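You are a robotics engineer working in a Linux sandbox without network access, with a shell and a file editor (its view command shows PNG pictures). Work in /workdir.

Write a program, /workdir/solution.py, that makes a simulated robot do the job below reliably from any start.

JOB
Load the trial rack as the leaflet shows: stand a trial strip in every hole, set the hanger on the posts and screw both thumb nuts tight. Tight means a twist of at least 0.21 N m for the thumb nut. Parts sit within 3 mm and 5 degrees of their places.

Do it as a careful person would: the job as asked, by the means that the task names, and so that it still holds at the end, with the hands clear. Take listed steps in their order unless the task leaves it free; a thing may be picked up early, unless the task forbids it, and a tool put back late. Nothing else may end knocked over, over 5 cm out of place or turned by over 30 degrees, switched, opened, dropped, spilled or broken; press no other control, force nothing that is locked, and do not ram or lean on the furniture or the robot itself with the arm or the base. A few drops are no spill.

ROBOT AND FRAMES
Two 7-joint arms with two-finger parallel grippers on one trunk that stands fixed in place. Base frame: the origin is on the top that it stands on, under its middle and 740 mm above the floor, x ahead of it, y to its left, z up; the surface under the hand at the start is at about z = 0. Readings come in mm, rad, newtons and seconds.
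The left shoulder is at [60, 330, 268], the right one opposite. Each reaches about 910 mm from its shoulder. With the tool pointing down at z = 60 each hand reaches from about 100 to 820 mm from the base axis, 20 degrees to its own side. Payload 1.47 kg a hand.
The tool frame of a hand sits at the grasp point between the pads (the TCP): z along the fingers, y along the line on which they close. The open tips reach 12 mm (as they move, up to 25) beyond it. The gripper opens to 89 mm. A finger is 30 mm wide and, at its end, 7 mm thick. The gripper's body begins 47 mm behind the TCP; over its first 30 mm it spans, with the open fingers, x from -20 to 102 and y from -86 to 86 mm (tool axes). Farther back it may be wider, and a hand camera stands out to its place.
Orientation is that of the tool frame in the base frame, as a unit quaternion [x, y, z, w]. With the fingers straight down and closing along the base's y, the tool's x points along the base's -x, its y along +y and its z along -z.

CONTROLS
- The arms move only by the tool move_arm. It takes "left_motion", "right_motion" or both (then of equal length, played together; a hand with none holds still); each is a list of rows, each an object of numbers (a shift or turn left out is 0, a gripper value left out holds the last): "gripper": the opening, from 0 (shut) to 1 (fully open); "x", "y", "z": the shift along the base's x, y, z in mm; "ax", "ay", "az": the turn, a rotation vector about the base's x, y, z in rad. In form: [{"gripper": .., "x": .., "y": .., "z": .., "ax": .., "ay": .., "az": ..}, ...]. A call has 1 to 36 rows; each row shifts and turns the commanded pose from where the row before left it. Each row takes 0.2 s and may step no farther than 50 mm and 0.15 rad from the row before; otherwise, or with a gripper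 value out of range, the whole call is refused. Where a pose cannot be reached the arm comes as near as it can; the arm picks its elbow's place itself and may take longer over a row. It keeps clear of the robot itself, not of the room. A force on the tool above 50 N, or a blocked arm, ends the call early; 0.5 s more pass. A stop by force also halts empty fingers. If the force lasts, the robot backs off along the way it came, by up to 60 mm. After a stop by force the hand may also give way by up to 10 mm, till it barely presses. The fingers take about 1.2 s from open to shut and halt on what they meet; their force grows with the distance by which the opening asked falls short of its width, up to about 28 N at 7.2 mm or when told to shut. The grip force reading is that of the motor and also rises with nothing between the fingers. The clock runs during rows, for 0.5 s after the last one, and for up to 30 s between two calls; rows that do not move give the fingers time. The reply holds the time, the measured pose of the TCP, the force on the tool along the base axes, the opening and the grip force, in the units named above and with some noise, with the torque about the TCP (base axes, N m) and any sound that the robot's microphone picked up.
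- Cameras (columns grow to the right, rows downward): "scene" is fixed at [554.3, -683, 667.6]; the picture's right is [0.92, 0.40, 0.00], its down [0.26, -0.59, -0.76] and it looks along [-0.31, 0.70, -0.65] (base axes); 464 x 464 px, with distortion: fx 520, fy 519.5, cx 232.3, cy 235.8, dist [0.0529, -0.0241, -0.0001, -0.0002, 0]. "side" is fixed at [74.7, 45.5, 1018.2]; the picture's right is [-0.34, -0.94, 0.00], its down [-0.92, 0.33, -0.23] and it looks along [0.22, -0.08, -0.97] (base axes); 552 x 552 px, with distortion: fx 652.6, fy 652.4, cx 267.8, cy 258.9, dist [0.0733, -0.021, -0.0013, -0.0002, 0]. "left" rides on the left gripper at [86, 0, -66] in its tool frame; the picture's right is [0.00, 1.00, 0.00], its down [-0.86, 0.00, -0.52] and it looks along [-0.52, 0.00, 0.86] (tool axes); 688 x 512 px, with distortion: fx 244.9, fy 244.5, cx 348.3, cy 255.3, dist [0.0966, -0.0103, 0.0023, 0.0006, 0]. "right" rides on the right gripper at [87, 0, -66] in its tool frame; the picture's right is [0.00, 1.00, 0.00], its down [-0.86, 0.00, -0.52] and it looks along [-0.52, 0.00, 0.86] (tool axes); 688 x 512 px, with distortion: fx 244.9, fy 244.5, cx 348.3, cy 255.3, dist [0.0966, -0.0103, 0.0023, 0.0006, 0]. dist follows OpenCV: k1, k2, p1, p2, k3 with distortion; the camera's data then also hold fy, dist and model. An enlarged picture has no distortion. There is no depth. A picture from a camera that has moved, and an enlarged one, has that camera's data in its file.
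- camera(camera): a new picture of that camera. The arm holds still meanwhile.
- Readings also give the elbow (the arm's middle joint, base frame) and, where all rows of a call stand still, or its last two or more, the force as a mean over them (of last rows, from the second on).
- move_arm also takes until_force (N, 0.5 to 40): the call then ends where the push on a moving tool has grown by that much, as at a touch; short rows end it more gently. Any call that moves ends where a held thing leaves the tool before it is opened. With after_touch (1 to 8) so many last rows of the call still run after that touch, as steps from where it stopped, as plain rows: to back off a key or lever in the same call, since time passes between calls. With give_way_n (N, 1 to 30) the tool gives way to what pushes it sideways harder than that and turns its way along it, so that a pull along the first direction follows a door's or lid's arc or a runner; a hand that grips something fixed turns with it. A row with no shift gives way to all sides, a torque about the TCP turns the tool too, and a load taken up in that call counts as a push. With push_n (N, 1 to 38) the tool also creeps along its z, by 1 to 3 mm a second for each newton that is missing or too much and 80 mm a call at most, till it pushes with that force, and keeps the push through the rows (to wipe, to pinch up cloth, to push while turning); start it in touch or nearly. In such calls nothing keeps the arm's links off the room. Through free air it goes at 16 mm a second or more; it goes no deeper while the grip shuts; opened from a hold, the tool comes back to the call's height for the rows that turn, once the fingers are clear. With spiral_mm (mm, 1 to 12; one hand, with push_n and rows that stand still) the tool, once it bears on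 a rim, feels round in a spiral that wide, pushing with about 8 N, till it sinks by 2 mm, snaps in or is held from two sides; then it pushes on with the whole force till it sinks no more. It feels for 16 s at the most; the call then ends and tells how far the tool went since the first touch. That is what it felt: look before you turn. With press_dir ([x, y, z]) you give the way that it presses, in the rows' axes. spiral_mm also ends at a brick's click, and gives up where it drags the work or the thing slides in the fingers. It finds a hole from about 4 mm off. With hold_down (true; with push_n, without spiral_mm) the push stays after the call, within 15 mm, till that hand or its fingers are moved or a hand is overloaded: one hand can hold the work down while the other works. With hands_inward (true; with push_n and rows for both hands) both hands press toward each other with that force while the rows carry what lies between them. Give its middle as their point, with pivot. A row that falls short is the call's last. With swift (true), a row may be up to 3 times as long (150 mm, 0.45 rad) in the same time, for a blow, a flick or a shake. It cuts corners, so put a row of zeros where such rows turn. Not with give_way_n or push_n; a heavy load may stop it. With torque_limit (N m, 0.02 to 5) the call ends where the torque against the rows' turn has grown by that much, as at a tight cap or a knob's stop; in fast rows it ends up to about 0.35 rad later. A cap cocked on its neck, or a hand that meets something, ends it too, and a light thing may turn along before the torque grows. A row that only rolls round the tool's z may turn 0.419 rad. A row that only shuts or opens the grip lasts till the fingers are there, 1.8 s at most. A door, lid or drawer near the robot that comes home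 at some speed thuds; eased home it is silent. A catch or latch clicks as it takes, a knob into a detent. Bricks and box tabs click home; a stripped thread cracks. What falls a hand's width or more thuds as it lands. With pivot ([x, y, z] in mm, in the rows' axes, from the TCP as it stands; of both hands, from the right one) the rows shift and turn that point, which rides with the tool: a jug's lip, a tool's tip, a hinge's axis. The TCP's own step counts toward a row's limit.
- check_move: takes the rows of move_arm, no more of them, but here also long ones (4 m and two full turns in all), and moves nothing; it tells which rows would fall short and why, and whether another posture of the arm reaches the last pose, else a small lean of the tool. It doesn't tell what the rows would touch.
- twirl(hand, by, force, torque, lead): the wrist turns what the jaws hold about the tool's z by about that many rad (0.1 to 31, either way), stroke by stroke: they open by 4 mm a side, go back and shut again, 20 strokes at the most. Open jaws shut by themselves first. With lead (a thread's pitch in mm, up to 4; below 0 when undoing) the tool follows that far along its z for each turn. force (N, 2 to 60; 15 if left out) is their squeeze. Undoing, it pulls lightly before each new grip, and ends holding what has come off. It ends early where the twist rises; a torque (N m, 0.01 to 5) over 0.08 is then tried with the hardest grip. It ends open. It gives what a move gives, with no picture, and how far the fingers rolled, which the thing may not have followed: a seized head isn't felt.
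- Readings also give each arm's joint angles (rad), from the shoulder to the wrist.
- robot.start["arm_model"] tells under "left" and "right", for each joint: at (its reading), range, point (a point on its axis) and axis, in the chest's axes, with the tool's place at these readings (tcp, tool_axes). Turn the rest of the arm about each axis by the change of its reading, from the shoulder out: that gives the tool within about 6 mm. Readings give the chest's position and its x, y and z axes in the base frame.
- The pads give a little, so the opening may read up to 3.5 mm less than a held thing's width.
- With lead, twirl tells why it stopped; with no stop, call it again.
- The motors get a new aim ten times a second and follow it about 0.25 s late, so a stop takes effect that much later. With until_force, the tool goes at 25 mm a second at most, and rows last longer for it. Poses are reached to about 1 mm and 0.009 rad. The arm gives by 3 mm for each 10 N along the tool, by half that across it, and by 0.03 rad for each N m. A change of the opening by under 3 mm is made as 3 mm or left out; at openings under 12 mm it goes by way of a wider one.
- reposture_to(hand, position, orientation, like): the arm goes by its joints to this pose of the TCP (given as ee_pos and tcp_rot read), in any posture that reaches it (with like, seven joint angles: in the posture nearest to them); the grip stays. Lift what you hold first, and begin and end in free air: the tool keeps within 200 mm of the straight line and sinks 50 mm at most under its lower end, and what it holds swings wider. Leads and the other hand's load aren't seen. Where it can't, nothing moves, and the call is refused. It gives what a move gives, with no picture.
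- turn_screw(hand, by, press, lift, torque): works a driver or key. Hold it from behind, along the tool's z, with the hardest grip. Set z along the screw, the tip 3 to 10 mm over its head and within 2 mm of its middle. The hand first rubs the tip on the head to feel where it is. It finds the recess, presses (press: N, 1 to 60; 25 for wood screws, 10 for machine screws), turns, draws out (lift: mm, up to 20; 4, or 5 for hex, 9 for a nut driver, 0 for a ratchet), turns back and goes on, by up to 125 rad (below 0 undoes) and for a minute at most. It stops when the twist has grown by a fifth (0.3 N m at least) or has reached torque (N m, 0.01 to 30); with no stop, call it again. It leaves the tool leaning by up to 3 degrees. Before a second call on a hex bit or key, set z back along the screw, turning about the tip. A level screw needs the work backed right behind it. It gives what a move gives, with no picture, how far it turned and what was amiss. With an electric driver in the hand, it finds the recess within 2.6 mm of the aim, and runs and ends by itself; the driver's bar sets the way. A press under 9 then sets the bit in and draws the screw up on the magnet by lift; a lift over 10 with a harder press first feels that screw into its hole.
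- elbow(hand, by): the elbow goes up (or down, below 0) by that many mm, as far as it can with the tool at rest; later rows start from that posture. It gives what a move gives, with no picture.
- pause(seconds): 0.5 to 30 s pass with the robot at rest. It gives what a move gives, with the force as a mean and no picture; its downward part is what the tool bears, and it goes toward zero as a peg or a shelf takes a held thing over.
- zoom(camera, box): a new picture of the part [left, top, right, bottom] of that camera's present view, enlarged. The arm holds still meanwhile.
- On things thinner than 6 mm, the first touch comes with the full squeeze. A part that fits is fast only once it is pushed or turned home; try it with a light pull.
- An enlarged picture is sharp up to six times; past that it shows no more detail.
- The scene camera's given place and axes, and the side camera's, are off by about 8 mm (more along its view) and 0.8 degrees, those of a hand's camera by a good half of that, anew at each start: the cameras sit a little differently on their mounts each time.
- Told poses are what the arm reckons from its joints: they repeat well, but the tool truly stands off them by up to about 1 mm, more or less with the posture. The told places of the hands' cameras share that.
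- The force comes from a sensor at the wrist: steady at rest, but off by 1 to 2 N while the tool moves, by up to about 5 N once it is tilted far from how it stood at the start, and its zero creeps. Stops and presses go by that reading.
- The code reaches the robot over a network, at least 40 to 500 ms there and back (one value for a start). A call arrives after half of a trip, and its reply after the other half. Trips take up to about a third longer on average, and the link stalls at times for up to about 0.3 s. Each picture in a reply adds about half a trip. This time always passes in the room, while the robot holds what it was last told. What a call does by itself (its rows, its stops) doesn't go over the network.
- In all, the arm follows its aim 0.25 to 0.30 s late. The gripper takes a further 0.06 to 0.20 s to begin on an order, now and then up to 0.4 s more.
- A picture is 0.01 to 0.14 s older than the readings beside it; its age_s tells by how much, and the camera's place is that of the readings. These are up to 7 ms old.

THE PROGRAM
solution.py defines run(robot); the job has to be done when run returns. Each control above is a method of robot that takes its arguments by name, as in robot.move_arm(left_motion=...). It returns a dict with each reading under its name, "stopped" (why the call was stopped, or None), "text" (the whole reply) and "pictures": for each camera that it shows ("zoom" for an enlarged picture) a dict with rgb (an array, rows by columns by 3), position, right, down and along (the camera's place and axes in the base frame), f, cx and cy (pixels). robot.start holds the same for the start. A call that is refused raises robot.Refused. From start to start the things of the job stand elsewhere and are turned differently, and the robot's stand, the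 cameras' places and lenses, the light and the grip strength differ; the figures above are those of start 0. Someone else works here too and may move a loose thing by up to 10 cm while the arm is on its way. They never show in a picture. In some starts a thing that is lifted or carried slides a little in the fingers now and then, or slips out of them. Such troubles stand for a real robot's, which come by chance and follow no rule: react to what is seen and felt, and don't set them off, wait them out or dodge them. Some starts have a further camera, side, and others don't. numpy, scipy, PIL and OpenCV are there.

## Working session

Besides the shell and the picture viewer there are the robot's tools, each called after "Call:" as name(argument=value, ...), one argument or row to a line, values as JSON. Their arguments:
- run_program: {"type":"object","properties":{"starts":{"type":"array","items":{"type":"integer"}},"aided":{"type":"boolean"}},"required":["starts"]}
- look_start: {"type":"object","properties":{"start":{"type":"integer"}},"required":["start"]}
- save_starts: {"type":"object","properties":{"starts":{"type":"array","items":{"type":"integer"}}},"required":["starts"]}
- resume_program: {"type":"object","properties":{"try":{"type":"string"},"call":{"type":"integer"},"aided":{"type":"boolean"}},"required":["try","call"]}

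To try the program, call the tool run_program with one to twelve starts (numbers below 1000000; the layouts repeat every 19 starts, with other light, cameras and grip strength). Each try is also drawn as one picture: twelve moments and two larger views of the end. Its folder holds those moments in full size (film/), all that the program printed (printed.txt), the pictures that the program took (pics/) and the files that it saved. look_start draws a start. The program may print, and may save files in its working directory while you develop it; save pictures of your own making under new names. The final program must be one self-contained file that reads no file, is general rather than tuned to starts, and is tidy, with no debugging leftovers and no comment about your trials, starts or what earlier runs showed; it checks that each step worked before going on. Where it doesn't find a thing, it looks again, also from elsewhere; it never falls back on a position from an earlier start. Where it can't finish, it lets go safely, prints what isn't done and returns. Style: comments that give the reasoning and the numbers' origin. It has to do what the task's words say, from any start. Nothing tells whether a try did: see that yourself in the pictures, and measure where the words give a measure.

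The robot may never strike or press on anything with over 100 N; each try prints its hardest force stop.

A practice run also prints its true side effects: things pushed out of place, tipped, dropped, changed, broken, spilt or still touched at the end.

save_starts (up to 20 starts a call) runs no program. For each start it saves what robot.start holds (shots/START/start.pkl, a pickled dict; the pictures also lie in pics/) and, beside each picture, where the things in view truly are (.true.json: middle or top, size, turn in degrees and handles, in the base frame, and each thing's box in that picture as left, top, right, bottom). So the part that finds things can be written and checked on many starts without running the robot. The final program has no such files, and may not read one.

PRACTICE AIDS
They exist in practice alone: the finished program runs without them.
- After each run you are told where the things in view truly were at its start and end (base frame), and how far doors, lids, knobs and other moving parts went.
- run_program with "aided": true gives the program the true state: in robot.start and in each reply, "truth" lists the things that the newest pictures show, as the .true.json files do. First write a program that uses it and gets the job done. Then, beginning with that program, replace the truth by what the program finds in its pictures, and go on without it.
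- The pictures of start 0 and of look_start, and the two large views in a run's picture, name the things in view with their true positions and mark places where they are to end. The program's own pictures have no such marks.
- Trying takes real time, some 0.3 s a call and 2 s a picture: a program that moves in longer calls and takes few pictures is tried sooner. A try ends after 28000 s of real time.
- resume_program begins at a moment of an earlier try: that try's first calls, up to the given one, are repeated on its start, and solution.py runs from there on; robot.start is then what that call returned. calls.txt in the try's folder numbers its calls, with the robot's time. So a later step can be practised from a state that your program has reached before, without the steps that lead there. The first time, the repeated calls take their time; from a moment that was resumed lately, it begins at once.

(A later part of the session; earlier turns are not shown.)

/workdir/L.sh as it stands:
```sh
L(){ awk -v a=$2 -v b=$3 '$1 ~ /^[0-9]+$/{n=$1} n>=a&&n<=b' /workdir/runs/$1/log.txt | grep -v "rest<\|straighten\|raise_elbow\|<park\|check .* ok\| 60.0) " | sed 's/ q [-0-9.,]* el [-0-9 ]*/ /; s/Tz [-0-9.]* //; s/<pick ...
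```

Call:
run_program(
  starts=[122,123,130,97,98,95,125,131,89,77,86,83],
  aided=true,
)

```text
start 122: the program ran to its end; ended at 1812 s after 1076 calls; force stops 0; side effects: trial nut on the floor; picture: runs/030_start122/film.png
truly, at the start (base frame, mm): trial strip middle [249.0, 265.0, 14.0], turned -95.0 degrees; trial strip middle [286.0, 261.0, 14.0], turned -90.0 degrees; trial strip middle [316.0, 262.0, 14.0], turned -89.0 degrees; trial strip middle [350.0, 268.0, 14.0], turned -85.0 degrees; trial strip middle [384.0, 267.0, 14.0], turned -87.0 degrees; trial strip middle [418.0, 261.0, 14.0], turned -89.0 degrees; trial strip middle [452.0, 270.0, 14.0], turned -85.0 degrees; trial strip middle [265.0, -208.0, 14.0], turned -93.0 degrees; trial strip middle [301.0, -203.0, 14.0], turned -93.0 degrees; trial strip middle [339.0, -205.0, 14.0], turned -93.0 degrees; trial strip middle [367.0, -203.0, 14.0], turned -95.0 degrees; trial strip middle [401.0, -203.0, 14.0], turned -95.0 degrees; trial strip middle [435.0, -203.0, 14.0], turned -90.0 degrees; rack hanger middle [235.0, 29.0, 66.0], turned -88.0 degrees; thumb nut middle [209.0, 193.0, 7.0], turned -107.0 degrees; thumb nut middle [437.0, 85.0, 7.0], turned 7.0 degrees
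truly, at the end (base frame, mm): trial strip middle [249.0, 265.0, 14.0], turned -95.0 degrees; trial strip middle [286.0, 261.0, 14.0], turned -90.0 degrees; trial strip middle [316.0, 262.0, 14.0], turned -89.0 degrees; trial strip middle [350.0, 268.0, 14.0], turned -85.0 degrees; trial strip middle [384.0, 267.0, 14.0], turned -87.0 degrees; trial strip middle [418.0, 261.0, 14.0], turned -89.0 degrees; trial strip middle [452.0, 270.0, 14.0], turned -85.0 degrees; trial strip middle [265.0, -208.0, 14.0], turned -93.0 degrees; trial strip middle [301.0, -203.0, 14.0], turned -93.0 degrees; trial strip middle [339.0, -205.0, 14.0], turned -93.0 degrees; trial strip middle [361.0, -250.0, 11.0], turned -90.0 degrees; trial strip middle [404.0, -192.0, 14.0], turned -82.0 degrees; trial strip middle [366.0, -25.0, 60.0], turned -105.0 degrees; rack hanger middle [356.0, 29.0, 178.0], turned -90.0 degrees; thumb nut middle [355.0, 123.0, 128.0], turned -27.0 degrees; thumb nut middle [-104.0, -1023.0, -733.0], turned -9.0 degrees
[159] DROP nut 2 of 13 [446.  86. 180.]
[159] Trying again: the part slipped out of the left hand.
[195] Trying again: the part slipped out of the left hand.
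[357] DROP nut 17 of 21 [358. -77. 239.]
[357] Trying again: the part slipped out of the left hand.
[480] Trying again: the nut is not where it was seen.
[517] Trying again: the nut had to be set down for a better grip.
[540] Trying again: the hand met something on its way down.
[575] Trying again: the part slipped out of the left hand.
[709] Trying again: the part slipped out of the right hand.
[1073] GIVEUP no nut was found that could be picked up
real 2248 s

start 123: the program ran to its end; ended at 817 s after 383 calls; force stops 0; side effects: none; picture: runs/030_start123/film.png
truly, at the start (base frame, mm): trial strip middle [248.0, 214.0, 14.0], turned -91.0 degrees; trial strip middle [278.0, 210.0, 14.0], turned -96.0 degrees; trial strip middle [317.0, 216.0, 14.0], turned -92.0 degrees; trial strip middle [350.0, 218.0, 14.0], turned -85.0 degrees; trial strip middle [392.0, 216.0, 14.0], turned -83.0 degrees; trial strip middle [418.0, 211.0, 14.0], turned -89.0 degrees; trial strip middle [452.0, 220.0, 14.0], turned -85.0 degrees; trial strip middle [252.0, -261.0, 14.0], turned -90.0 degrees; trial strip middle [299.0, -258.0, 14.0], turned -93.0 degrees; trial strip middle [333.0, -255.0, 14.0], turned -89.0 degrees; trial strip middle [367.0, -253.0, 14.0], turned -95.0 degrees; trial strip middle [401.0, -253.0, 14.0], turned -95.0 degrees; trial strip middle [435.0, -253.0, 14.0], turned -90.0 degrees; rack hanger middle [113.0, -135.0, 66.0], turned -162.0 degrees; thumb nut middle [599.0, 234.0, 7.0], turned 142.0 degrees; thumb nut middle [460.0, -119.0, 7.0], turned 26.0 degrees
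truly, at the end (base frame, mm): trial strip middle [248.0, 214.0, 14.0], turned -91.0 degrees; trial strip middle [278.0, 210.0, 14.0], turned -96.0 degrees; trial strip middle [317.0, 216.0, 14.0], turned -92.0 degrees; trial strip middle [350.0, 218.0, 14.0], turned -85.0 degrees; trial strip middle [392.0, 216.0, 14.0], turned -83.0 degrees; trial strip middle [418.0, 211.0, 14.0], turned -89.0 degrees; trial strip middle [452.0, 220.0, 14.0], turned -85.0 degrees; trial strip middle [252.0, -261.0, 14.0], turned -90.0 degrees; trial strip middle [299.0, -258.0, 14.0], turned -93.0 degrees; trial strip middle [333.0, -255.0, 14.0], turned -89.0 degrees; trial strip middle [367.0, -253.0, 14.0], turned -95.0 degrees; trial strip middle [401.0, -253.0, 14.0], turned -95.0 degrees; trial strip middle [367.0, -75.0, 60.0], turned 70.0 degrees; rack hanger middle [356.0, -21.0, 178.0], turned -90.0 degrees; thumb nut middle [356.0, -113.0, 128.0], turned -30.0 degrees; thumb nut middle [356.0, 73.0, 128.0], turned 17.0 degrees
[170] DROP nut 10 of 22 [392. -62. 338.]
[170] Trying again: the part slipped out of the right hand.
[202] Trying again: the nut had to be set down for a better grip.
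[231] Trying again: the nut had to be set down for a better grip.
[263] Trying again: the nut had to be set down for a better grip.
[362] DROP nut 32 of 37 [ 397. -131.  340.]
[364] Trying again: the left hand did not arrive.
real 993 s

start 130: the program ran to its end; ended at 901 s after 457 calls; force stops 0; side effects: none; picture: runs/030_start130/film.png
truly, at the start (base frame, mm): trial strip middle [147.0, 113.0, 14.0], turned -91.0 degrees; trial strip middle [182.0, 111.0, 14.0], turned -90.0 degrees; trial strip middle [216.0, 112.0, 14.0], turned -89.0 degrees; trial strip middle [250.0, 118.0, 14.0], turned -85.0 degrees; trial strip middle [284.0, 117.0, 14.0], turned -87.0 degrees; trial strip middle [318.0, 111.0, 14.0], turned -89.0 degrees; trial strip middle [352.0, 120.0, 14.0], turned -85.0 degrees; trial strip middle [170.0, -359.0, 14.0], turned -92.0 degrees; trial strip middle [199.0, -358.0, 14.0], turned -93.0 degrees; trial strip middle [238.0, -355.0, 14.0], turned -84.0 degrees; trial strip middle [267.0, -353.0, 14.0], turned -95.0 degrees; trial strip middle [301.0, -353.0, 14.0], turned -95.0 degrees; trial strip middle [355.0, -353.0, 14.0], turned -83.0 degrees; rack hanger middle [140.0, -55.0, 66.0], turned -90.0 degrees; thumb nut middle [69.0, -217.0, 7.0], turned 76.0 degrees; thumb nut middle [377.0, -177.0, 7.0], turned -99.0 degrees
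truly, at the end (base frame, mm): trial strip middle [147.0, 113.0, 14.0], turned -91.0 degrees; trial strip middle [182.0, 111.0, 14.0], turned -90.0 degrees; trial strip middle [216.0, 112.0, 14.0], turned -89.0 degrees; trial strip middle [250.0, 118.0, 14.0], turned -85.0 degrees; trial strip middle [284.0, 117.0, 14.0], turned -87.0 degrees; trial strip middle [318.0, 111.0, 14.0], turned -89.0 degrees; trial strip middle [352.0, 120.0, 14.0], turned -85.0 degrees; trial strip middle [170.0, -359.0, 14.0], turned -92.0 degrees; trial strip middle [199.0, -358.0, 14.0], turned -93.0 degrees; trial strip middle [238.0, -355.0, 14.0], turned -84.0 degrees; trial strip middle [267.0, -353.0, 14.0], turned -95.0 degrees; trial strip middle [301.0, -353.0, 14.0], turned -95.0 degrees; trial strip middle [266.0, -174.0, 60.0], turned -116.0 degrees; rack hanger middle [254.0, -119.0, 178.0], turned -90.0 degrees; thumb nut middle [255.0, -213.0, 128.0], turned 77.0 degrees; thumb nut middle [255.0, -27.0, 128.0], turned 153.0 degrees
[160] DROP nut 6 of 29 [ 375. -177.  336.]
[160] Trying again: the part slipped out of the right hand.
[196] Trying again: the nut had to be set down for a better grip.
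[229] Trying again: the nut had to be set down for a better grip.
[296] DROP nut 1 of 24 [  94. -173.  130.]
[296] Trying again: the part slipped out of the right hand.
[333] Trying again: the right hand did not arrive.
[378] Trying again: the nut had to be set down for a better grip.
[414] Trying again: the nut had to be set down for a better grip.
real 1189 s

start 97: the program ran to its end; ended at 2700 s after 1508 calls; force stops 9, the hardest at 67 N; side effects: none; picture: runs/030_start97/film.png
truly, at the start (base frame, mm): trial strip middle [201.0, 216.0, 14.0], turned -88.0 degrees; trial strip middle [228.0, 211.0, 14.0], turned -88.0 degrees; trial strip middle [263.0, 214.0, 14.0], turned -91.0 degrees; trial strip middle [300.0, 217.0, 14.0], turned -83.0 degrees; trial strip middle [334.0, 217.0, 14.0], turned -87.0 degrees; trial strip middle [368.0, 211.0, 14.0], turned -89.0 degrees; trial strip middle [402.0, 220.0, 14.0], turned -85.0 degrees; trial strip middle [205.0, -261.0, 14.0], turned -98.0 degrees; trial strip middle [246.0, -254.0, 14.0], turned -97.0 degrees; trial strip middle [283.0, -255.0, 14.0], turned -89.0 degrees; trial strip middle [312.0, -254.0, 14.0], turned -92.0 degrees; trial strip middle [352.0, -254.0, 14.0], turned -91.0 degrees; trial strip middle [385.0, -253.0, 14.0], turned -90.0 degrees; rack hanger middle [204.0, -51.0, 66.0], turned 86.0 degrees; thumb nut middle [234.0, 103.0, 7.0], turned -36.0 degrees; thumb nut middle [112.0, -82.0, 7.0], turned -27.0 degrees
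truly, at the end (base frame, mm): trial strip middle [201.0, 216.0, 14.0], turned -88.0 degrees; trial strip middle [228.0, 211.0, 14.0], turned -88.0 degrees; trial strip middle [263.0, 214.0, 14.0], turned -91.0 degrees; trial strip middle [300.0, 217.0, 14.0], turned -83.0 degrees; trial strip middle [334.0, 217.0, 14.0], turned -87.0 degrees; trial strip middle [368.0, 211.0, 14.0], turned -89.0 degrees; trial strip middle [402.0, 220.0, 14.0], turned -85.0 degrees; trial strip middle [205.0, -261.0, 14.0], turned -98.0 degrees; trial strip middle [246.0, -254.0, 14.0], turned -97.0 degrees; trial strip middle [283.0, -255.0, 14.0], turned -89.0 degrees; trial strip middle [312.0, -254.0, 14.0], turned -92.0 degrees; trial strip middle [352.0, -254.0, 14.0], turned -91.0 degrees; trial strip middle [315.0, -74.0, 60.0], turned -135.0 degrees; rack hanger middle [305.0, -21.0, 178.0], turned -90.0 degrees; thumb nut middle [74.0, -284.0, 7.0], turned -166.0 degrees; thumb nut middle [305.0, 73.0, 128.0], turned 128.0 degrees
[117] Trying again: the part slipped out of the right hand.
[181] DROP nut 16 of 38 [232.  86. 299.]
[181] Trying again: the part slipped out of the left hand.
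[306] Trying again: the left hand did not arrive.
[403] Trying again: the nut had to be set down for a better grip.
[432] DROP nut 5 of 15 [144. -33. 296.]
[432] Trying again: the part slipped out of the right hand.
[521] Trying again: the left hand did not arrive.
[638] Trying again: the left hand did not arrive.
[768] Trying again: the left hand did not arrive.
[885] Trying again: the left hand did not arrive.
[1002] Trying again: the left hand did not arrive.
[1132] Trying again: the left hand did not arrive.
[1262] Trying again: the left hand did not arrive.
[1379] Trying again: the left hand did not arrive.
[1501] Trying again: the nut is not where it was seen.
[1506] GIVEUP it failed again and again
real 3466 s

start 98: the program ran to its end; ended at 845 s after 411 calls; force stops 0; side effects: none; picture: runs/030_start98/film.png
truly, at the start (base frame, mm): trial strip middle [248.0, 264.0, 14.0], turned -91.0 degrees; trial strip middle [289.0, 259.0, 14.0], turned -98.0 degrees; trial strip middle [316.0, 262.0, 14.0], turned -89.0 degrees; trial strip middle [344.0, 265.0, 14.0], turned -84.0 degrees; trial strip middle [384.0, 267.0, 14.0], turned -87.0 degrees; trial strip middle [423.0, 260.0, 14.0], turned -94.0 degrees; trial strip middle [452.0, 270.0, 14.0], turned -85.0 degrees; trial strip middle [265.0, -208.0, 14.0], turned -93.0 degrees; trial strip middle [299.0, -208.0, 14.0], turned -93.0 degrees; trial strip middle [333.0, -205.0, 14.0], turned -89.0 degrees; trial strip middle [362.0, -204.0, 14.0], turned -99.0 degrees; trial strip middle [401.0, -203.0, 14.0], turned -95.0 degrees; trial strip middle [435.0, -203.0, 14.0], turned -90.0 degrees; rack hanger middle [188.0, -34.0, 66.0], turned -140.0 degrees; thumb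 nut middle [474.0, 5.0, 7.0], turned 77.0 degrees; thumb nut middle [194.0, 128.0, 7.0], turned 123.0 degrees
truly, at the end (base frame, mm): trial strip middle [248.0, 264.0, 14.0], turned -91.0 degrees; trial strip middle [289.0, 259.0, 14.0], turned -98.0 degrees; trial strip middle [316.0, 262.0, 14.0], turned -89.0 degrees; trial strip middle [344.0, 265.0, 14.0], turned -84.0 degrees; trial strip middle [361.0, 262.0, 14.0], turned -69.0 degrees; trial strip middle [380.0, 258.0, 14.0], turned -65.0 degrees; trial strip middle [454.0, 271.0, 14.0], turned -83.0 degrees; trial strip middle [265.0, -208.0, 14.0], turned -93.0 degrees; trial strip middle [299.0, -208.0, 14.0], turned -93.0 degrees; trial strip middle [333.0, -205.0, 14.0], turned -89.0 degrees; trial strip middle [362.0, -204.0, 14.0], turned -99.0 degrees; trial strip middle [401.0, -203.0, 14.0], turned -95.0 degrees; trial strip middle [366.0, -26.0, 60.0], turned 95.0 degrees; rack hanger middle [354.0, 29.0, 178.0], turned -90.0 degrees; thumb nut middle [355.0, -63.0, 128.0], turned -107.0 degrees; thumb nut middle [355.0, 123.0, 128.0], turned 117.0 degrees
[158] DROP nut 15 of 22 [353.  80. 338.]
[158] Trying again: the part slipped out of the right hand.
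[271] Trying again: the hand met something on its way down.
[301] DROP nut 5 of 22 [436. 294. 305.]
[301] Trying again: the part slipped out of the left hand.
[333] Trying again: the nut had to be set down for a better grip.
[368] Trying again: the nut had to be set down for a better grip.
real 1045 s

start 95: the program ran to its end; ended at 1243 s after 577 calls; force stops 0; side effects: none; picture: runs/030_start95/film.png
truly, at the start (base frame, mm): trial strip middle [250.0, 213.0, 14.0], turned -92.0 degrees; trial strip middle [282.0, 211.0, 14.0], turned -90.0 degrees; trial strip middle [316.0, 212.0, 14.0], turned -89.0 degrees; trial strip middle [350.0, 218.0, 14.0], turned -85.0 degrees; trial strip middle [384.0, 217.0, 14.0], turned -87.0 degrees; trial strip middle [423.0, 209.0, 14.0], turned -86.0 degrees; trial strip middle [452.0, 220.0, 14.0], turned -85.0 degrees; trial strip middle [264.0, -260.0, 14.0], turned -90.0 degrees; trial strip middle [299.0, -258.0, 14.0], turned -93.0 degrees; trial strip middle [333.0, -255.0, 14.0], turned -89.0 degrees; trial strip middle [368.0, -255.0, 14.0], turned -97.0 degrees; trial strip middle [401.0, -253.0, 14.0], turned -95.0 degrees; trial strip middle [454.0, -253.0, 14.0], turned -87.0 degrees; rack hanger middle [124.0, -46.0, 66.0], turned 77.0 degrees; thumb nut middle [217.0, -35.0, 7.0], turned 67.0 degrees; thumb nut middle [572.0, -225.0, 7.0], turned -130.0 degrees
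truly, at the end (base frame, mm): trial strip middle [250.0, 213.0, 14.0], turned -92.0 degrees; trial strip middle [282.0, 211.0, 14.0], turned -90.0 degrees; trial strip middle [316.0, 212.0, 14.0], turned -89.0 degrees; trial strip middle [350.0, 218.0, 14.0], turned -85.0 degrees; trial strip middle [384.0, 217.0, 14.0], turned -87.0 degrees; trial strip middle [423.0, 209.0, 14.0], turned -86.0 degrees; trial strip middle [452.0, 220.0, 14.0], turned -85.0 degrees; trial strip middle [264.0, -260.0, 14.0], turned -90.0 degrees; trial strip middle [299.0, -258.0, 14.0], turned -93.0 degrees; trial strip middle [334.0, -258.0, 14.0], turned -90.0 degrees; trial strip middle [367.0, -255.0, 14.0], turned -100.0 degrees; trial strip middle [445.0, -270.0, 6.0], turned 178.0 degrees; trial strip middle [366.0, -75.0, 60.0], turned 98.0 degrees; rack hanger middle [355.0, -20.0, 178.0], turned -90.0 degrees; thumb nut middle [355.0, -113.0, 128.0], turned -42.0 degrees; thumb nut middle [355.0, 73.0, 128.0], turned 41.0 degrees
[166] DROP nut 19 of 27 [328.  48. 295.]
[166] Trying again: the part slipped out of the right hand.
[324] DROP nut 17 of 20 [ 359. -117.  210.]
[324] Trying again: the part slipped out of the right hand.
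[464] Trying again: the nut had to be set down for a better grip.
[480] Trying again: the hand met something on its way down.
[498] Trying again: the hand met something on its way down.
[532] Trying again: the nut had to be set down for a better grip.
real 1411 s

start 125: the program ran to its end; ended at 2877 s after 1808 calls; force stops 12, the hardest at 74 N; side effects: none; picture: runs/030_start125/film.png
truly, at the start (base frame, mm): trial strip middle [198.0, 214.0, 14.0], turned -91.0 degrees; trial strip middle [232.0, 211.0, 14.0], turned -90.0 degrees; trial strip middle [266.0, 212.0, 14.0], turned -89.0 degrees; trial strip middle [300.0, 218.0, 14.0], turned -85.0 degrees; trial strip middle [334.0, 217.0, 14.0], turned -87.0 degrees; trial strip middle [368.0, 211.0, 14.0], turned -89.0 degrees; trial strip middle [402.0, 220.0, 14.0], turned -85.0 degrees; trial strip middle [215.0, -258.0, 14.0], turned -93.0 degrees; trial strip middle [256.0, -255.0, 14.0], turned -94.0 degrees; trial strip middle [283.0, -255.0, 14.0], turned -89.0 degrees; trial strip middle [311.0, -255.0, 14.0], turned -92.0 degrees; trial strip middle [351.0, -253.0, 14.0], turned -95.0 degrees; trial strip middle [400.0, -256.0, 14.0], turned -87.0 degrees; rack hanger middle [158.0, 11.0, 66.0], turned -93.0 degrees; thumb nut middle [129.0, 209.0, 7.0], turned 160.0 degrees; thumb nut middle [40.0, -147.0, 7.0], turned 57.0 degrees
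truly, at the end (base frame, mm): trial strip middle [198.0, 214.0, 14.0], turned -91.0 degrees; trial strip middle [232.0, 211.0, 14.0], turned -90.0 degrees; trial strip middle [266.0, 212.0, 14.0], turned -89.0 degrees; trial strip middle [300.0, 218.0, 14.0], turned -85.0 degrees; trial strip middle [334.0, 217.0, 14.0], turned -87.0 degrees; trial strip middle [368.0, 211.0, 14.0], turned -89.0 degrees; trial strip middle [402.0, 220.0, 14.0], turned -85.0 degrees; trial strip middle [215.0, -258.0, 14.0], turned -93.0 degrees; trial strip middle [256.0, -255.0, 14.0], turned -94.0 degrees; trial strip middle [283.0, -255.0, 14.0], turned -89.0 degrees; trial strip middle [311.0, -255.0, 14.0], turned -92.0 degrees; trial strip middle [351.0, -253.0, 14.0], turned -95.0 degrees; trial strip middle [316.0, -75.0, 60.0], turned -177.0 degrees; rack hanger middle [305.0, -19.0, 178.0], turned -89.0 degrees; thumb nut middle [323.0, 44.0, 122.0], turned 138.0 degrees; thumb nut middle [305.0, 73.0, 128.0], turned -84.0 degrees
[150] DROP nut 17 of 21 [316.  80. 240.]
[150] Trying again: the part slipped out of the left hand.
[202] Trying again: the right hand did not arrive.
[317] Trying again: the left hand did not arrive.
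[452] Trying again: the left hand did not arrive.
[587] Trying again: the left hand did not arrive.
[722] Trying again: the left hand did not arrive.
[857] Trying again: the left hand did not arrive.
[991] Trying again: the left hand did not arrive.
[1126] Trying again: the left hand did not arrive.
[1261] Trying again: the left hand did not arrive.
[1396] Trying again: the left hand did not arrive.
[1530] Trying again: the left hand did not arrive.
[1665] Trying again: the left hand did not arrive.
[1800] Trying again: the left hand did not arrive.
[1806] GIVEUP it failed again and again
real 3794 s

start 131: the program ran to its end; ended at 778 s after 440 calls; force stops 1, the hardest at 66 N; side effects: none; picture: runs/030_start131/film.png
truly, at the start (base frame, mm): trial strip middle [198.0, 164.0, 14.0], turned -91.0 degrees; trial strip middle [232.0, 161.0, 14.0], turned -90.0 degrees; trial strip middle [266.0, 162.0, 14.0], turned -89.0 degrees; trial strip middle [300.0, 168.0, 14.0], turned -85.0 degrees; trial strip middle [334.0, 167.0, 14.0], turned -87.0 degrees; trial strip middle [368.0, 161.0, 14.0], turned -89.0 degrees; trial strip middle [402.0, 170.0, 14.0], turned -85.0 degrees; trial strip middle [215.0, -308.0, 14.0], turned -93.0 degrees; trial strip middle [249.0, -308.0, 14.0], turned -93.0 degrees; trial strip middle [276.0, -306.0, 14.0], turned -95.0 degrees; trial strip middle [317.0, -303.0, 14.0], turned -95.0 degrees; trial strip middle [351.0, -303.0, 14.0], turned -95.0 degrees; trial strip middle [385.0, -303.0, 14.0], turned -90.0 degrees; rack hanger middle [176.0, -61.0, 66.0], turned 89.0 degrees; thumb nut middle [407.0, 34.0, 7.0], turned -97.0 degrees; thumb nut middle [68.0, -180.0, 7.0], turned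 -90.0 degrees
truly, at the end (base frame, mm): trial strip middle [198.0, 164.0, 14.0], turned -91.0 degrees; trial strip middle [232.0, 161.0, 14.0], turned -90.0 degrees; trial strip middle [266.0, 162.0, 14.0], turned -89.0 degrees; trial strip middle [300.0, 168.0, 14.0], turned -85.0 degrees; trial strip middle [334.0, 167.0, 14.0], turned -87.0 degrees; trial strip middle [368.0, 161.0, 14.0], turned -89.0 degrees; trial strip middle [402.0, 170.0, 14.0], turned -85.0 degrees; trial strip middle [215.0, -308.0, 14.0], turned -93.0 degrees; trial strip middle [249.0, -308.0, 14.0], turned -93.0 degrees; trial strip middle [276.0, -306.0, 14.0], turned -95.0 degrees; trial strip middle [317.0, -303.0, 14.0], turned -95.0 degrees; trial strip middle [351.0, -303.0, 14.0], turned -95.0 degrees; trial strip middle [316.0, -124.0, 60.0], turned 83.0 degrees; rack hanger middle [304.0, -69.0, 178.0], turned -90.0 degrees; thumb nut middle [305.0, -163.0, 128.0], turned 178.0 degrees; thumb nut middle [304.0, 23.0, 128.0], turned -72.0 degrees
[161] DROP nut 4 of 40 [408.  33. 258.]
[161] Trying again: the part slipped out of the left hand.
[240] Trying again: the right hand did not arrive.
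[363] Trying again: the nut had to be set down for a better grip.
[394] DROP nut 2 of 16 [136.  -4. 181.]
[394] Trying again: the part slipped out of the right hand.
real 957 s

start 89: the program ran to its end; ended at 1062 s after 625 calls; force stops 0; side effects: none; picture: runs/030_start89/film.png
truly, at the start (base frame, mm): trial strip middle [198.0, 114.0, 14.0], turned -91.0 degrees; trial strip middle [232.0, 111.0, 14.0], turned -90.0 degrees; trial strip middle [266.0, 112.0, 14.0], turned -89.0 degrees; trial strip middle [300.0, 118.0, 14.0], turned -85.0 degrees; trial strip middle [335.0, 117.0, 14.0], turned -89.0 degrees; trial strip middle [368.0, 111.0, 14.0], turned -89.0 degrees; trial strip middle [402.0, 120.0, 14.0], turned -85.0 degrees; trial strip middle [215.0, -358.0, 14.0], turned -93.0 degrees; trial strip middle [249.0, -358.0, 14.0], turned -93.0 degrees; trial strip middle [287.0, -353.0, 14.0], turned -89.0 degrees; trial strip middle [317.0, -353.0, 14.0], turned -95.0 degrees; trial strip middle [351.0, -353.0, 14.0], turned -95.0 degrees; trial strip middle [385.0, -353.0, 14.0], turned -90.0 degrees; rack hanger middle [131.0, -179.0, 66.0], turned -95.0 degrees; thumb nut middle [169.0, 10.0, 7.0], turned 76.0 degrees; thumb nut middle [392.0, -218.0, 7.0], turned -73.0 degrees
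truly, at the end (base frame, mm): trial strip middle [198.0, 114.0, 14.0], turned -91.0 degrees; trial strip middle [232.0, 111.0, 14.0], turned -90.0 degrees; trial strip middle [266.0, 112.0, 14.0], turned -89.0 degrees; trial strip middle [300.0, 118.0, 14.0], turned -85.0 degrees; trial strip middle [335.0, 117.0, 14.0], turned -89.0 degrees; trial strip middle [368.0, 111.0, 14.0], turned -89.0 degrees; trial strip middle [402.0, 120.0, 14.0], turned -85.0 degrees; trial strip middle [215.0, -358.0, 14.0], turned -93.0 degrees; trial strip middle [249.0, -358.0, 14.0], turned -93.0 degrees; trial strip middle [287.0, -353.0, 14.0], turned -89.0 degrees; trial strip middle [317.0, -353.0, 14.0], turned -95.0 degrees; trial strip middle [351.0, -353.0, 14.0], turned -95.0 degrees; trial strip middle [316.0, -175.0, 60.0], turned -156.0 degrees; rack hanger middle [305.0, -120.0, 178.0], turned -89.0 degrees; thumb nut middle [304.0, -27.0, 128.0], turned 178.0 degrees; thumb nut middle [428.0, -316.0, 13.0], turned 30.0 degrees
[159] DROP nut 14 of 29 [ 370. -128.  337.]
[159] Trying again: the part slipped out of the right hand.
[623] GIVEUP no nut was found that could be picked up
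real 1308 s

start 77: the program ran to its end; ended at 1460 s after 789 calls; force stops 0; side effects: none; picture: runs/030_start77/film.png
truly, at the start (base frame, mm): trial strip middle [198.0, 214.0, 14.0], turned -91.0 degrees; trial strip middle [232.0, 211.0, 14.0], turned -90.0 degrees; trial strip middle [266.0, 212.0, 14.0], turned -89.0 degrees; trial strip middle [300.0, 218.0, 14.0], turned -85.0 degrees; trial strip middle [342.0, 217.0, 14.0], turned -86.0 degrees; trial strip middle [368.0, 211.0, 14.0], turned -89.0 degrees; trial strip middle [402.0, 220.0, 14.0], turned -85.0 degrees; trial strip middle [220.0, -259.0, 14.0], turned -90.0 degrees; trial strip middle [249.0, -258.0, 14.0], turned -93.0 degrees; trial strip middle [283.0, -255.0, 14.0], turned -89.0 degrees; trial strip middle [317.0, -253.0, 14.0], turned -95.0 degrees; trial strip middle [351.0, -253.0, 14.0], turned -95.0 degrees; trial strip middle [385.0, -253.0, 14.0], turned -90.0 degrees; rack hanger middle [169.0, -38.0, 66.0], turned -88.0 degrees; thumb nut middle [148.0, 144.0, 7.0], turned 66.0 degrees; thumb nut middle [109.0, -233.0, 7.0], turned 107.0 degrees
truly, at the end (base frame, mm): trial strip middle [198.0, 214.0, 14.0], turned -91.0 degrees; trial strip middle [232.0, 211.0, 14.0], turned -90.0 degrees; trial strip middle [266.0, 212.0, 14.0], turned -89.0 degrees; trial strip middle [300.0, 218.0, 14.0], turned -85.0 degrees; trial strip middle [342.0, 217.0, 14.0], turned -86.0 degrees; trial strip middle [368.0, 211.0, 14.0], turned -89.0 degrees; trial strip middle [402.0, 220.0, 14.0], turned -85.0 degrees; trial strip middle [220.0, -259.0, 14.0], turned -90.0 degrees; trial strip middle [249.0, -258.0, 14.0], turned -93.0 degrees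; trial strip middle [282.0, -255.0, 14.0], turned -92.0 degrees; trial strip middle [312.0, -272.0, 13.0], turned -138.0 degrees; trial strip middle [351.0, -253.0, 14.0], turned -95.0 degrees; trial strip middle [316.0, -74.0, 60.0], turned -21.0 degrees; rack hanger middle [305.0, -20.0, 178.0], turned -90.0 degrees; thumb nut middle [305.0, 73.0, 128.0], turned -79.0 degrees; thumb nut middle [304.0, -113.0, 128.0], turned -5.0 degrees
[160] DROP nut 7 of 15 [196.  97. 296.]
[160] Trying again: the part slipped out of the left hand.
[196] Trying again: the nut had to be set down for a better grip.
[228] Trying again: the nut had to be set down for a better grip.
[239] Trying again: the left hand did not arrive.
[560] DROP nut 15 of 24 [ 303. -131.  300.]
[560] Trying again: the part slipped out of the right hand.
real 1709 s

start 86: the program ran to its end; ended at 962 s after 462 calls; force stops 1, the hardest at 50 N; side effects: none; picture: runs/030_start86/film.png
truly, at the start (base frame, mm): trial strip middle [248.0, 314.0, 14.0], turned -91.0 degrees; trial strip middle [282.0, 311.0, 14.0], turned -90.0 degrees; trial strip middle [316.0, 312.0, 14.0], turned -89.0 degrees; trial strip middle [350.0, 318.0, 14.0], turned -85.0 degrees; trial strip middle [384.0, 317.0, 14.0], turned -87.0 degrees; trial strip middle [417.0, 309.0, 14.0], turned -88.0 degrees; trial strip middle [452.0, 320.0, 14.0], turned -85.0 degrees; trial strip middle [249.0, -160.0, 14.0], turned -100.0 degrees; trial strip middle [299.0, -158.0, 14.0], turned -93.0 degrees; trial strip middle [333.0, -155.0, 14.0], turned -89.0 degrees; trial strip middle [367.0, -153.0, 14.0], turned -95.0 degrees; trial strip middle [401.0, -153.0, 14.0], turned -95.0 degrees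; trial strip middle [435.0, -153.0, 14.0], turned -90.0 degrees; rack hanger middle [205.0, 54.0, 66.0], turned 64.0 degrees; thumb nut middle [377.0, 429.0, 7.0], turned 70.0 degrees; thumb nut middle [462.0, 88.0, 7.0], turned -5.0 degrees
truly, at the end (base frame, mm): trial strip middle [248.0, 314.0, 14.0], turned -91.0 degrees; trial strip middle [282.0, 311.0, 14.0], turned -90.0 degrees; trial strip middle [316.0, 312.0, 14.0], turned -89.0 degrees; trial strip middle [350.0, 318.0, 14.0], turned -85.0 degrees; trial strip middle [384.0, 317.0, 14.0], turned -87.0 degrees; trial strip middle [413.0, 299.0, 14.0], turned -89.0 degrees; trial strip middle [452.0, 320.0, 14.0], turned -85.0 degrees; trial strip middle [249.0, -160.0, 14.0], turned -100.0 degrees; trial strip middle [299.0, -158.0, 14.0], turned -93.0 degrees; trial strip middle [333.0, -155.0, 14.0], turned -89.0 degrees; trial strip middle [367.0, -153.0, 14.0], turned -95.0 degrees; trial strip middle [401.0, -153.0, 14.0], turned -95.0 degrees; trial strip middle [366.0, 25.0, 60.0], turned 74.0 degrees; rack hanger middle [355.0, 79.0, 178.0], turned -90.0 degrees; thumb nut middle [355.0, -13.0, 128.0], turned 147.0 degrees; thumb nut middle [355.0, 173.0, 128.0], turned -106.0 degrees
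[157] DROP nut 7 of 14 [423. 152. 297.]
[157] Trying again: the part slipped out of the left hand.
[239] DROP nut 11 of 31 [422. 319. 296.]
[239] Trying again: the part slipped out of the left hand.
[387] Trying again: the nut had to be set down for a better grip.
[421] Trying again: the nut had to be set down for a better grip.
real 1148 s

start 83: the program ran to its end; ended at 625 s after 358 calls; force stops 0; side effects: none; picture: runs/030_start83/film.png
truly, at the start (base frame, mm): trial strip middle [248.0, 264.0, 14.0], turned -91.0 degrees; trial strip middle [282.0, 261.0, 14.0], turned -90.0 degrees; trial strip middle [308.0, 265.0, 14.0], turned -88.0 degrees; trial strip middle [350.0, 268.0, 14.0], turned -85.0 degrees; trial strip middle [384.0, 267.0, 14.0], turned -87.0 degrees; trial strip middle [418.0, 261.0, 14.0], turned -89.0 degrees; trial strip middle [452.0, 270.0, 14.0], turned -85.0 degrees; trial strip middle [248.0, -209.0, 14.0], turned -91.0 degrees; trial strip middle [277.0, -205.0, 14.0], turned -98.0 degrees; trial strip middle [333.0, -205.0, 14.0], turned -89.0 degrees; trial strip middle [367.0, -203.0, 14.0], turned -95.0 degrees; trial strip middle [401.0, -203.0, 14.0], turned -95.0 degrees; trial strip middle [435.0, -203.0, 14.0], turned -90.0 degrees; rack hanger middle [251.0, 37.0, 66.0], turned -89.0 degrees; thumb nut middle [196.0, 195.0, 7.0], turned -29.0 degrees; thumb nut middle [489.0, -77.0, 7.0], turned -12.0 degrees
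truly, at the end (base frame, mm): trial strip middle [248.0, 264.0, 14.0], turned -91.0 degrees; trial strip middle [282.0, 261.0, 14.0], turned -90.0 degrees; trial strip middle [308.0, 265.0, 14.0], turned -88.0 degrees; trial strip middle [350.0, 268.0, 14.0], turned -85.0 degrees; trial strip middle [384.0, 267.0, 14.0], turned -87.0 degrees; trial strip middle [418.0, 261.0, 14.0], turned -89.0 degrees; trial strip middle [452.0, 270.0, 14.0], turned -85.0 degrees; trial strip middle [248.0, -209.0, 14.0], turned -91.0 degrees; trial strip middle [277.0, -205.0, 14.0], turned -98.0 degrees; trial strip middle [333.0, -205.0, 14.0], turned -89.0 degrees; trial strip middle [367.0, -203.0, 14.0], turned -95.0 degrees; trial strip middle [401.0, -203.0, 14.0], turned -95.0 degrees; trial strip middle [366.0, -25.0, 60.0], turned 83.0 degrees; rack hanger middle [355.0, 29.0, 178.0], turned -90.0 degrees; thumb nut middle [354.0, 123.0, 128.0], turned -54.0 degrees; thumb nut middle [356.0, -63.0, 128.0], turned -152.0 degrees
[161] DROP nut 13 of 22 [380.  44. 339.]
[161] Trying again: the part slipped out of the right hand.
[242] DROP nut 16 of 25 [391. -40. 337.]
[242] Trying again: the part slipped out of the left hand.
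[320] Trying again: the nut had to be set down for a better grip.
real 785 s
```

```bash
cd /workdir; for s in 97 125 131 86 77 130 123; do echo "== $s"; grep -B3 "did not arrive" runs/030_start$s/log.txt | grep -v "^--\|^      " | cut -c1-420 | head -8; done; grep -h "STOP" runs/030_start86/log.txt | grep -v "changed" | cut -c1-400
```

```text
== 97
304 check left left hand would fall short: row 3, 4 (row 3: the arm is stretched; short by 11.0 mm and 0.017 rad; no clear posture reaches the last pose from here; it does with the tool
305 check left ok
306 547 L move<travel<look_at<inspect<parts<pick_up<start_nut [610.6 272.1 332.1] 39.0 [-0.4 -1.5] F -2.9 0.3 -0.3 Tz 0.26 op 88.5 q 0.5,-0.5,0.7 el 180 291 538 STOP stopped in row 6 (left hand): the force on the tool passed its limit at 52 N (the readings are from after the stop); the commanded pose is now the measured one stops so far: 1, the hardest at 52 N
PRINT Trying again: the left hand did not arrive.
519 check left left hand would fall short: row 3, 4 (row 3: the arm is stretched; short by 12.0 mm and 0.017 rad; no clear posture reaches the last pose from here; it does with the tool
520 check left ok
521 959 L move<travel<look_at<inspect<parts<pick_up<start_nut [610.6 277.3 331.5] 39.0 [ 0.1 -1.4] F -1.1 -0.4 -0.3 Tz -0.02 op 88.8 q 0.5,-0.5,0.7 el 179 292 538 STOP stopped in row 6 (left hand): the force on the tool passed its limit at 55 N (the readings are from after the stop); the commanded pose is now the measured one stops so far: 2, the hardest at 55 N
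PRINT Trying again: the left hand did not arrive.
== 125
200 320 R feel<reach_in<pick_up<start_nut [  38.3 -146.2   27.6] 148.7 [-5.1 -8.8] F -0.2 -0.3 0.0 Tz 0.01 op 39.8 q 1.8,-0.1,-0.6 el 83 -407 555 
201 321 R grip<pick_up<start_nut [  38.3 -146.4   27.4] 148.7 [-5.1 -8.8] F 0.1 -0.1 0.1 Tz 0.0 op 28.1 q 1.8,-0.1,-0.6 el 83 -407 555 
202 324 R move<travel<sight<seat<start_nut [  6.2 -96.9 297.1] 143.4 [-5.4 -8.1] F -0.3 -0.1 -0.1 Tz 0.0 op 28.1 q 1.9,0.0,-0.6 el 111 -476 522 
PRINT Trying again: the right hand did not arrive.
315 check left left hand would fall short: row 3, 4 (row 3: the arm is stretched; short by 23.0 mm and 0.052 rad; no clear posture reaches the last pose from here; it does with the tool
316 check left ok
317 512 L move<travel<look_at<inspect<parts<pick_up<start_nut [614.4 276.9 329.1] 41.2 [-0.6 -3.2] F -1.6 0.1 -0.5 Tz 0.0 op 88.9 q 0.5,-0.4,0.7 el 175 298 541 STOP stopped in row 6 (left hand): the force on the tool passed its limit at 73 N (the readings are from after the stop); the commanded pose is now the measured one stops so far: 1, the hardest at 73 N
PRINT Trying again: the left hand did not arrive.
== 131
239 check right ok
240 403 R move<travel<look_at<inspect<parts<pick_up<start_nut [ 597.1 -241.5  327.5] -4.0 [-0.8 -4.2] F -0.5 0.8 0.2 Tz 0.0 op 88.7 q 0.9,-0.8,0.1 el 154 -274 545 STOP stopped in row 19 (right hand): the force on the tool passed its limit at 66 N (the readings are from after the stop); the commanded pose is now the measured one stops so far: 1, the hardest at 66 N
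PRINT Trying again: the right hand did not arrive.
== 86
== 77
237 ZOOM 37 left look<look_at<inspect<parts<pick_up<start_nut
238 check left ok
239 482 L move<travel<look_at<inspect<parts<pick_up<start_nut [-11.5 106.5 334.1] -129.3 [-0.1 -0. ] F 0.0 -0.1 -0.3 Tz 0.0 op 88.8 q 1.4,0.3,-0.6 el 23 521 493 
PRINT Trying again: the left hand did not arrive.
== 130
331 620 R grip<pick_up<start_nut [ 104.9 -189.9   28.9] -29.0 [-19.5 -35.1] F -0.9 0.8 0.5 Tz -0.03 op 27.2 q 1.6,0.3,2.8 el 42 -337 565 
332 check right ok
333 626 R move<travel<set_down<turn_over<start_nut [ -14.  -134.6  304.8] 89.4 [ -9.8 -22.9] F -0.6 0.6 -0.2 Tz -0.01 op 27.2 q 2.3,-0.1,0.7 el 150 -425 535 
PRINT Trying again: the right hand did not arrive.
== 123
PRINT DROP nut 32 of 37 [ 397. -131.  340.]
363 773 L move<travel<sight<seat<start_nut [ 396.7 -128.7  345.7] -71.9 [16.5  1.4] F 0.8 1.5 -0.2 Tz 0.05 op 27.6 q 1.0,-0.0,-0.3 el 195 117 426 
364 774 L move<travel<sight<seat<start_nut [ 395.4 -117.4  314.1] -71.9 [16.5  1.6] F 0.3 1.1 -0.3 Tz 0.02 op 27.6 q 1.1,-0.1,-0.3 el 166 152 482 
PRINT Trying again: the left hand did not arrive.
417 859 R sink<set_down<turn_over<start_nut [187.7 -11.   29.5] -80.0 [39.   6.8] F 1.0 -1.4 0.8 Tz 0.04 op 26.1 q 0.4,0.7,0.5 el 85 -284 561 STOP stopped in row 10 (right hand): the force on the tool passed its limit at 50 N (the readings are from after the stop); the commanded pose is now the measured one stops so far: 1, the hardest at 50 N
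```

```bash
cd /workdir; . ./L.sh; echo == 97; L 030_start97 181 306 330 | grep -v ZOOM | grep "leads\|best\|T \|travel" | tail -60 | cut -c1-330; echo == 86; L 030_start86 410 420 300
```

```text
== 97
PRINT DROP nut 16 of 38 [232. 86. 299.]
PRINT Trying again: the part slipped out of the left hand.
184 330 R move<travel<find_nut [305.3 71.8 209.8] 86.5 [ 0. -0.] F 0.0 -0.4 0.3 op 35.7 
 T thumb nut (56.0, -159.0, 13.0) -2.0 90
190 346 L move<travel<look_at<inspect<parts [ 64.2 103.6 332.7] -179.8 [ 0.1 -0.3] F -0.2 -0.3 -0.4 op 88.5 
194 354 L move<travel<look_at<inspect<parts [278.2 300.9 333. ] 14.7 [ 0.4 -0.1] F -0.4 -0.2 -0.2 op 88.5 
198 359 L move<travel<look_at<inspect<parts [149.3 -42.6 334.4] -120.0 [-0.2 0.1] F -0.7 -0.2 -0.3 op 88.5 
204 372 R move<travel<look_at<inspect<parts [ 249.5 -232.5 333.1] 14.7 [0.1 0. ] F 0.0 -0.6 0.1 op 88.8 
208 377 R move<travel<look_at<inspect<parts [ -82. -143.9 335.4] 135.5 [ 0.1 -0.4] F 0.6 -0.1 0.0 op 88.8 
 best [112.06 -83.23 8.63] yaw -3.2 tilt 0.2 to 6 share 0.52 next 179 0.37
215 388 R move<travel [ 129.8 -127.9 293.4] -68.9 [9.4 3.7] F -0.2 -0.6 -0.3 op 40.5 
224 412 R move<travel<sight<seat<start_nut [304.8 61.7 180. ] 86.6 [-9.9 0.8] F 0.0 -0.3 -0.5 op 27.9 
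 T thumb nut (304.0, 61.0, 159.0) 128.0 0
 best [305.38 59.8 158.44] yaw 151.8 tilt 0.3 to -5 share 0.47
236 427 R move<travel<find_nut [305.1 71.3 209.7] 86.9 [-0.2 0.1] F 0.0 -0.3 -0.3 op 36.9 
 T thumb nut (305.0, 73.0, 128.0) 128.0 0
240 435 R move<travel<look_at<inspect<parts [ 352.3 -168.6 334.5] -75.2 [-0.1 -0.1] F -0.1 -0.5 0.3 op 88.8 
244 442 R move<travel<look_at<inspect<parts [307.5 -91.5 334.6] 135.1 [0.3 0.1] F -0.1 -0.7 0.0 op 88.8 
 best [517.53 16.07 -3.01] yaw -0.5 tilt 107.8 to 179 share 0.29 next 151 0.19
 best [ 501.93 -125.58 14.17] yaw 59.9 tilt 140.9 to -133 share 0.15 next 93 0.14
 best [514.02 78.93 2.96] yaw 146.7 tilt 91.7 to 54 share 0.17 next 152 0.17
248 453 R move<travel<look_at<inspect<parts [ 546.8 -229.8 334. ] -14.9 [0.1 0.2] F -0.2 -0.4 0.6 op 88.8 
255 462 L move<travel<look_at<inspect<parts [352.3 181.8 333.5] 75.1 [0.1 0.1] F -0.4 -0.3 -0.1 op 88.5 
259 470 L move<travel<look_at<inspect<parts [307.5 105.4 334.1] -135.4 [ 0.1 -0.2] F -0.5 -0.1 -0.4 op 88.5 
 best [511.46 65.98 0.07] yaw -174.2 tilt 157.5 to 152 share 0.22 next 123 0.21
 best [472.71 6.21 65.91] yaw 7.0 tilt 84.9 to 15 share 0.23 next 153 0.16
 best [549.43 155.99 0.54] yaw 171.5 tilt 156.5 to -121 share 0.12 next 151 0.12
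263 480 L move<travel<look_at<inspect<parts [547.4 244.3 333.9] 15.2 [-0.1 0.1] F -0.3 0.1 -0.2 op 88.5 
269 488 R move<travel<look_at<inspect<parts [ 350.8 -228.9 333.9] -74.9 [-0.2 -0. ] F -0.1 -0.7 0.3 op 88.8 
273 496 R move<travel<look_at<inspect<parts [ 307.3 -152.9 333.2] 135.1 [ 0.1 -0. ] F 0.0 -0.5 0.2 op 88.8 
 best [ 514.94 -117.11 -6.89] yaw 134.5 tilt 111.1 to -89 share 0.19 next 154 0.16
 best [518.55 27.97 -5.34] yaw -0.3 tilt 107.9 to 179 share 0.29 next 80 0.17
277 506 R move<travel<look_at<inspect<parts [ 546. -290.4 333.6] -14.9 [0.4 0.2] F 0.0 -0.7 0.1 op 88.8 
283 514 L move<travel<look_at<inspect<parts [388.1 241.2 333.5] 75.2 [0.3 0. ] F -0.5 0.3 0.0 op 88.5 
287 522 L move<travel<look_at<inspect<parts [344.7 164.6 333.6] -135.3 [ 0.3 -0. ] F -0.2 0.3 0.2 op 88.5 
 best [540.34 137.88 7.51] yaw 42.8 tilt 56.2 to 22 share 0.23 next 125 0.21
 best [498.66 67.09 9.5 ] yaw 16.3 tilt 100.7 to -148 share 0.23 next 134 0.23
 best [483.78 202.37 39.19] yaw -73.8 tilt 90.8 to -164 share 0.19 next 72 0.18
 best [569.97 212.14 25.81] yaw -94.2 tilt 26.0 to -8 share 0.18 next 88 0.17
291 535 L move<travel<look_at<inspect<parts [582.3 303. 334.3] 15.1 [-0. 0.1] F -1.2 0.1 -0.2 op 88.5 
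295 539 L move<travel<look_at<inspect<parts [388.2 204.4 334. ] 105.2 [ 0.3 -0.1] F -0.3 -0.1 -0.3 op 88.5 
299 543 L move<travel<look_at<inspect<parts [526.3 354.2 333.9] 44.9 [-0.2 0.3] F -0.6 -0.1 -0.2 op 88.5 
306 547 L move<travel<look_at<inspect<parts [610.6 272.1 332.1] 39.0 [-0.4 -1.5] F -2.9 0.3 -0.3 op 88.5 STOP stopped in row 6 (left hand): the force on the tool passed its limit at 52 N (the readings are from after the stop); the commanded pose is now the measured one stops so far: 1, the hardest at 52 N
PRINT Trying again: the left hand did not arrive.
== 86
410 832 R feel<reach_in [186.3 4. 34. ] 78.0 [29.2 -6.2] F 0.2 -0.7 0.6 op 39.9 
411 834 R grip [186.2 3.7 34. ] 78.1 [29.2 -6.2] F 0.1 -1.0 0.7 op 26.1 
413 841 R move<travel<set_down<turn_over<start_nut [ 210. -137.1 303.7] -79.9 [24.5 4.3] F 0.3 -0.9 -0.4 op 26.1 
415 851 R feel<reach_in<set_down<turn_over<start_nut [203.9 -60.1 144.7] -79.8 [33.2 5.6] F 0.1 -0.7 -0.5 op 26.1 
416 856 R feel<reach_in<set_down<turn_over<start_nut [187.6 -9.4 44. ] -80.0 [39.2 6.9] F 0.1 -0.9 0.0 op 26.1 
417 859 R sink<set_down<turn_over<start_nut [187.7 -11. 29.5] -80.0 [39. 6.8] F 1.0 -1.4 0.8 op 26.1 STOP stopped in row 10 (right hand): the force on the tool passed its limit at 50 N (the readings are from after the stop); the commanded pose is now the measured one stops so far: 1, the hardest at 
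419 862 R grip<set_down<turn_over<start_nut [187.3 -10.9 29.4] -80.0 [39.2 6.9] F 0.0 -0.9 0.2 op 38.1 stops so far: 1, the hardest at 50 N
```

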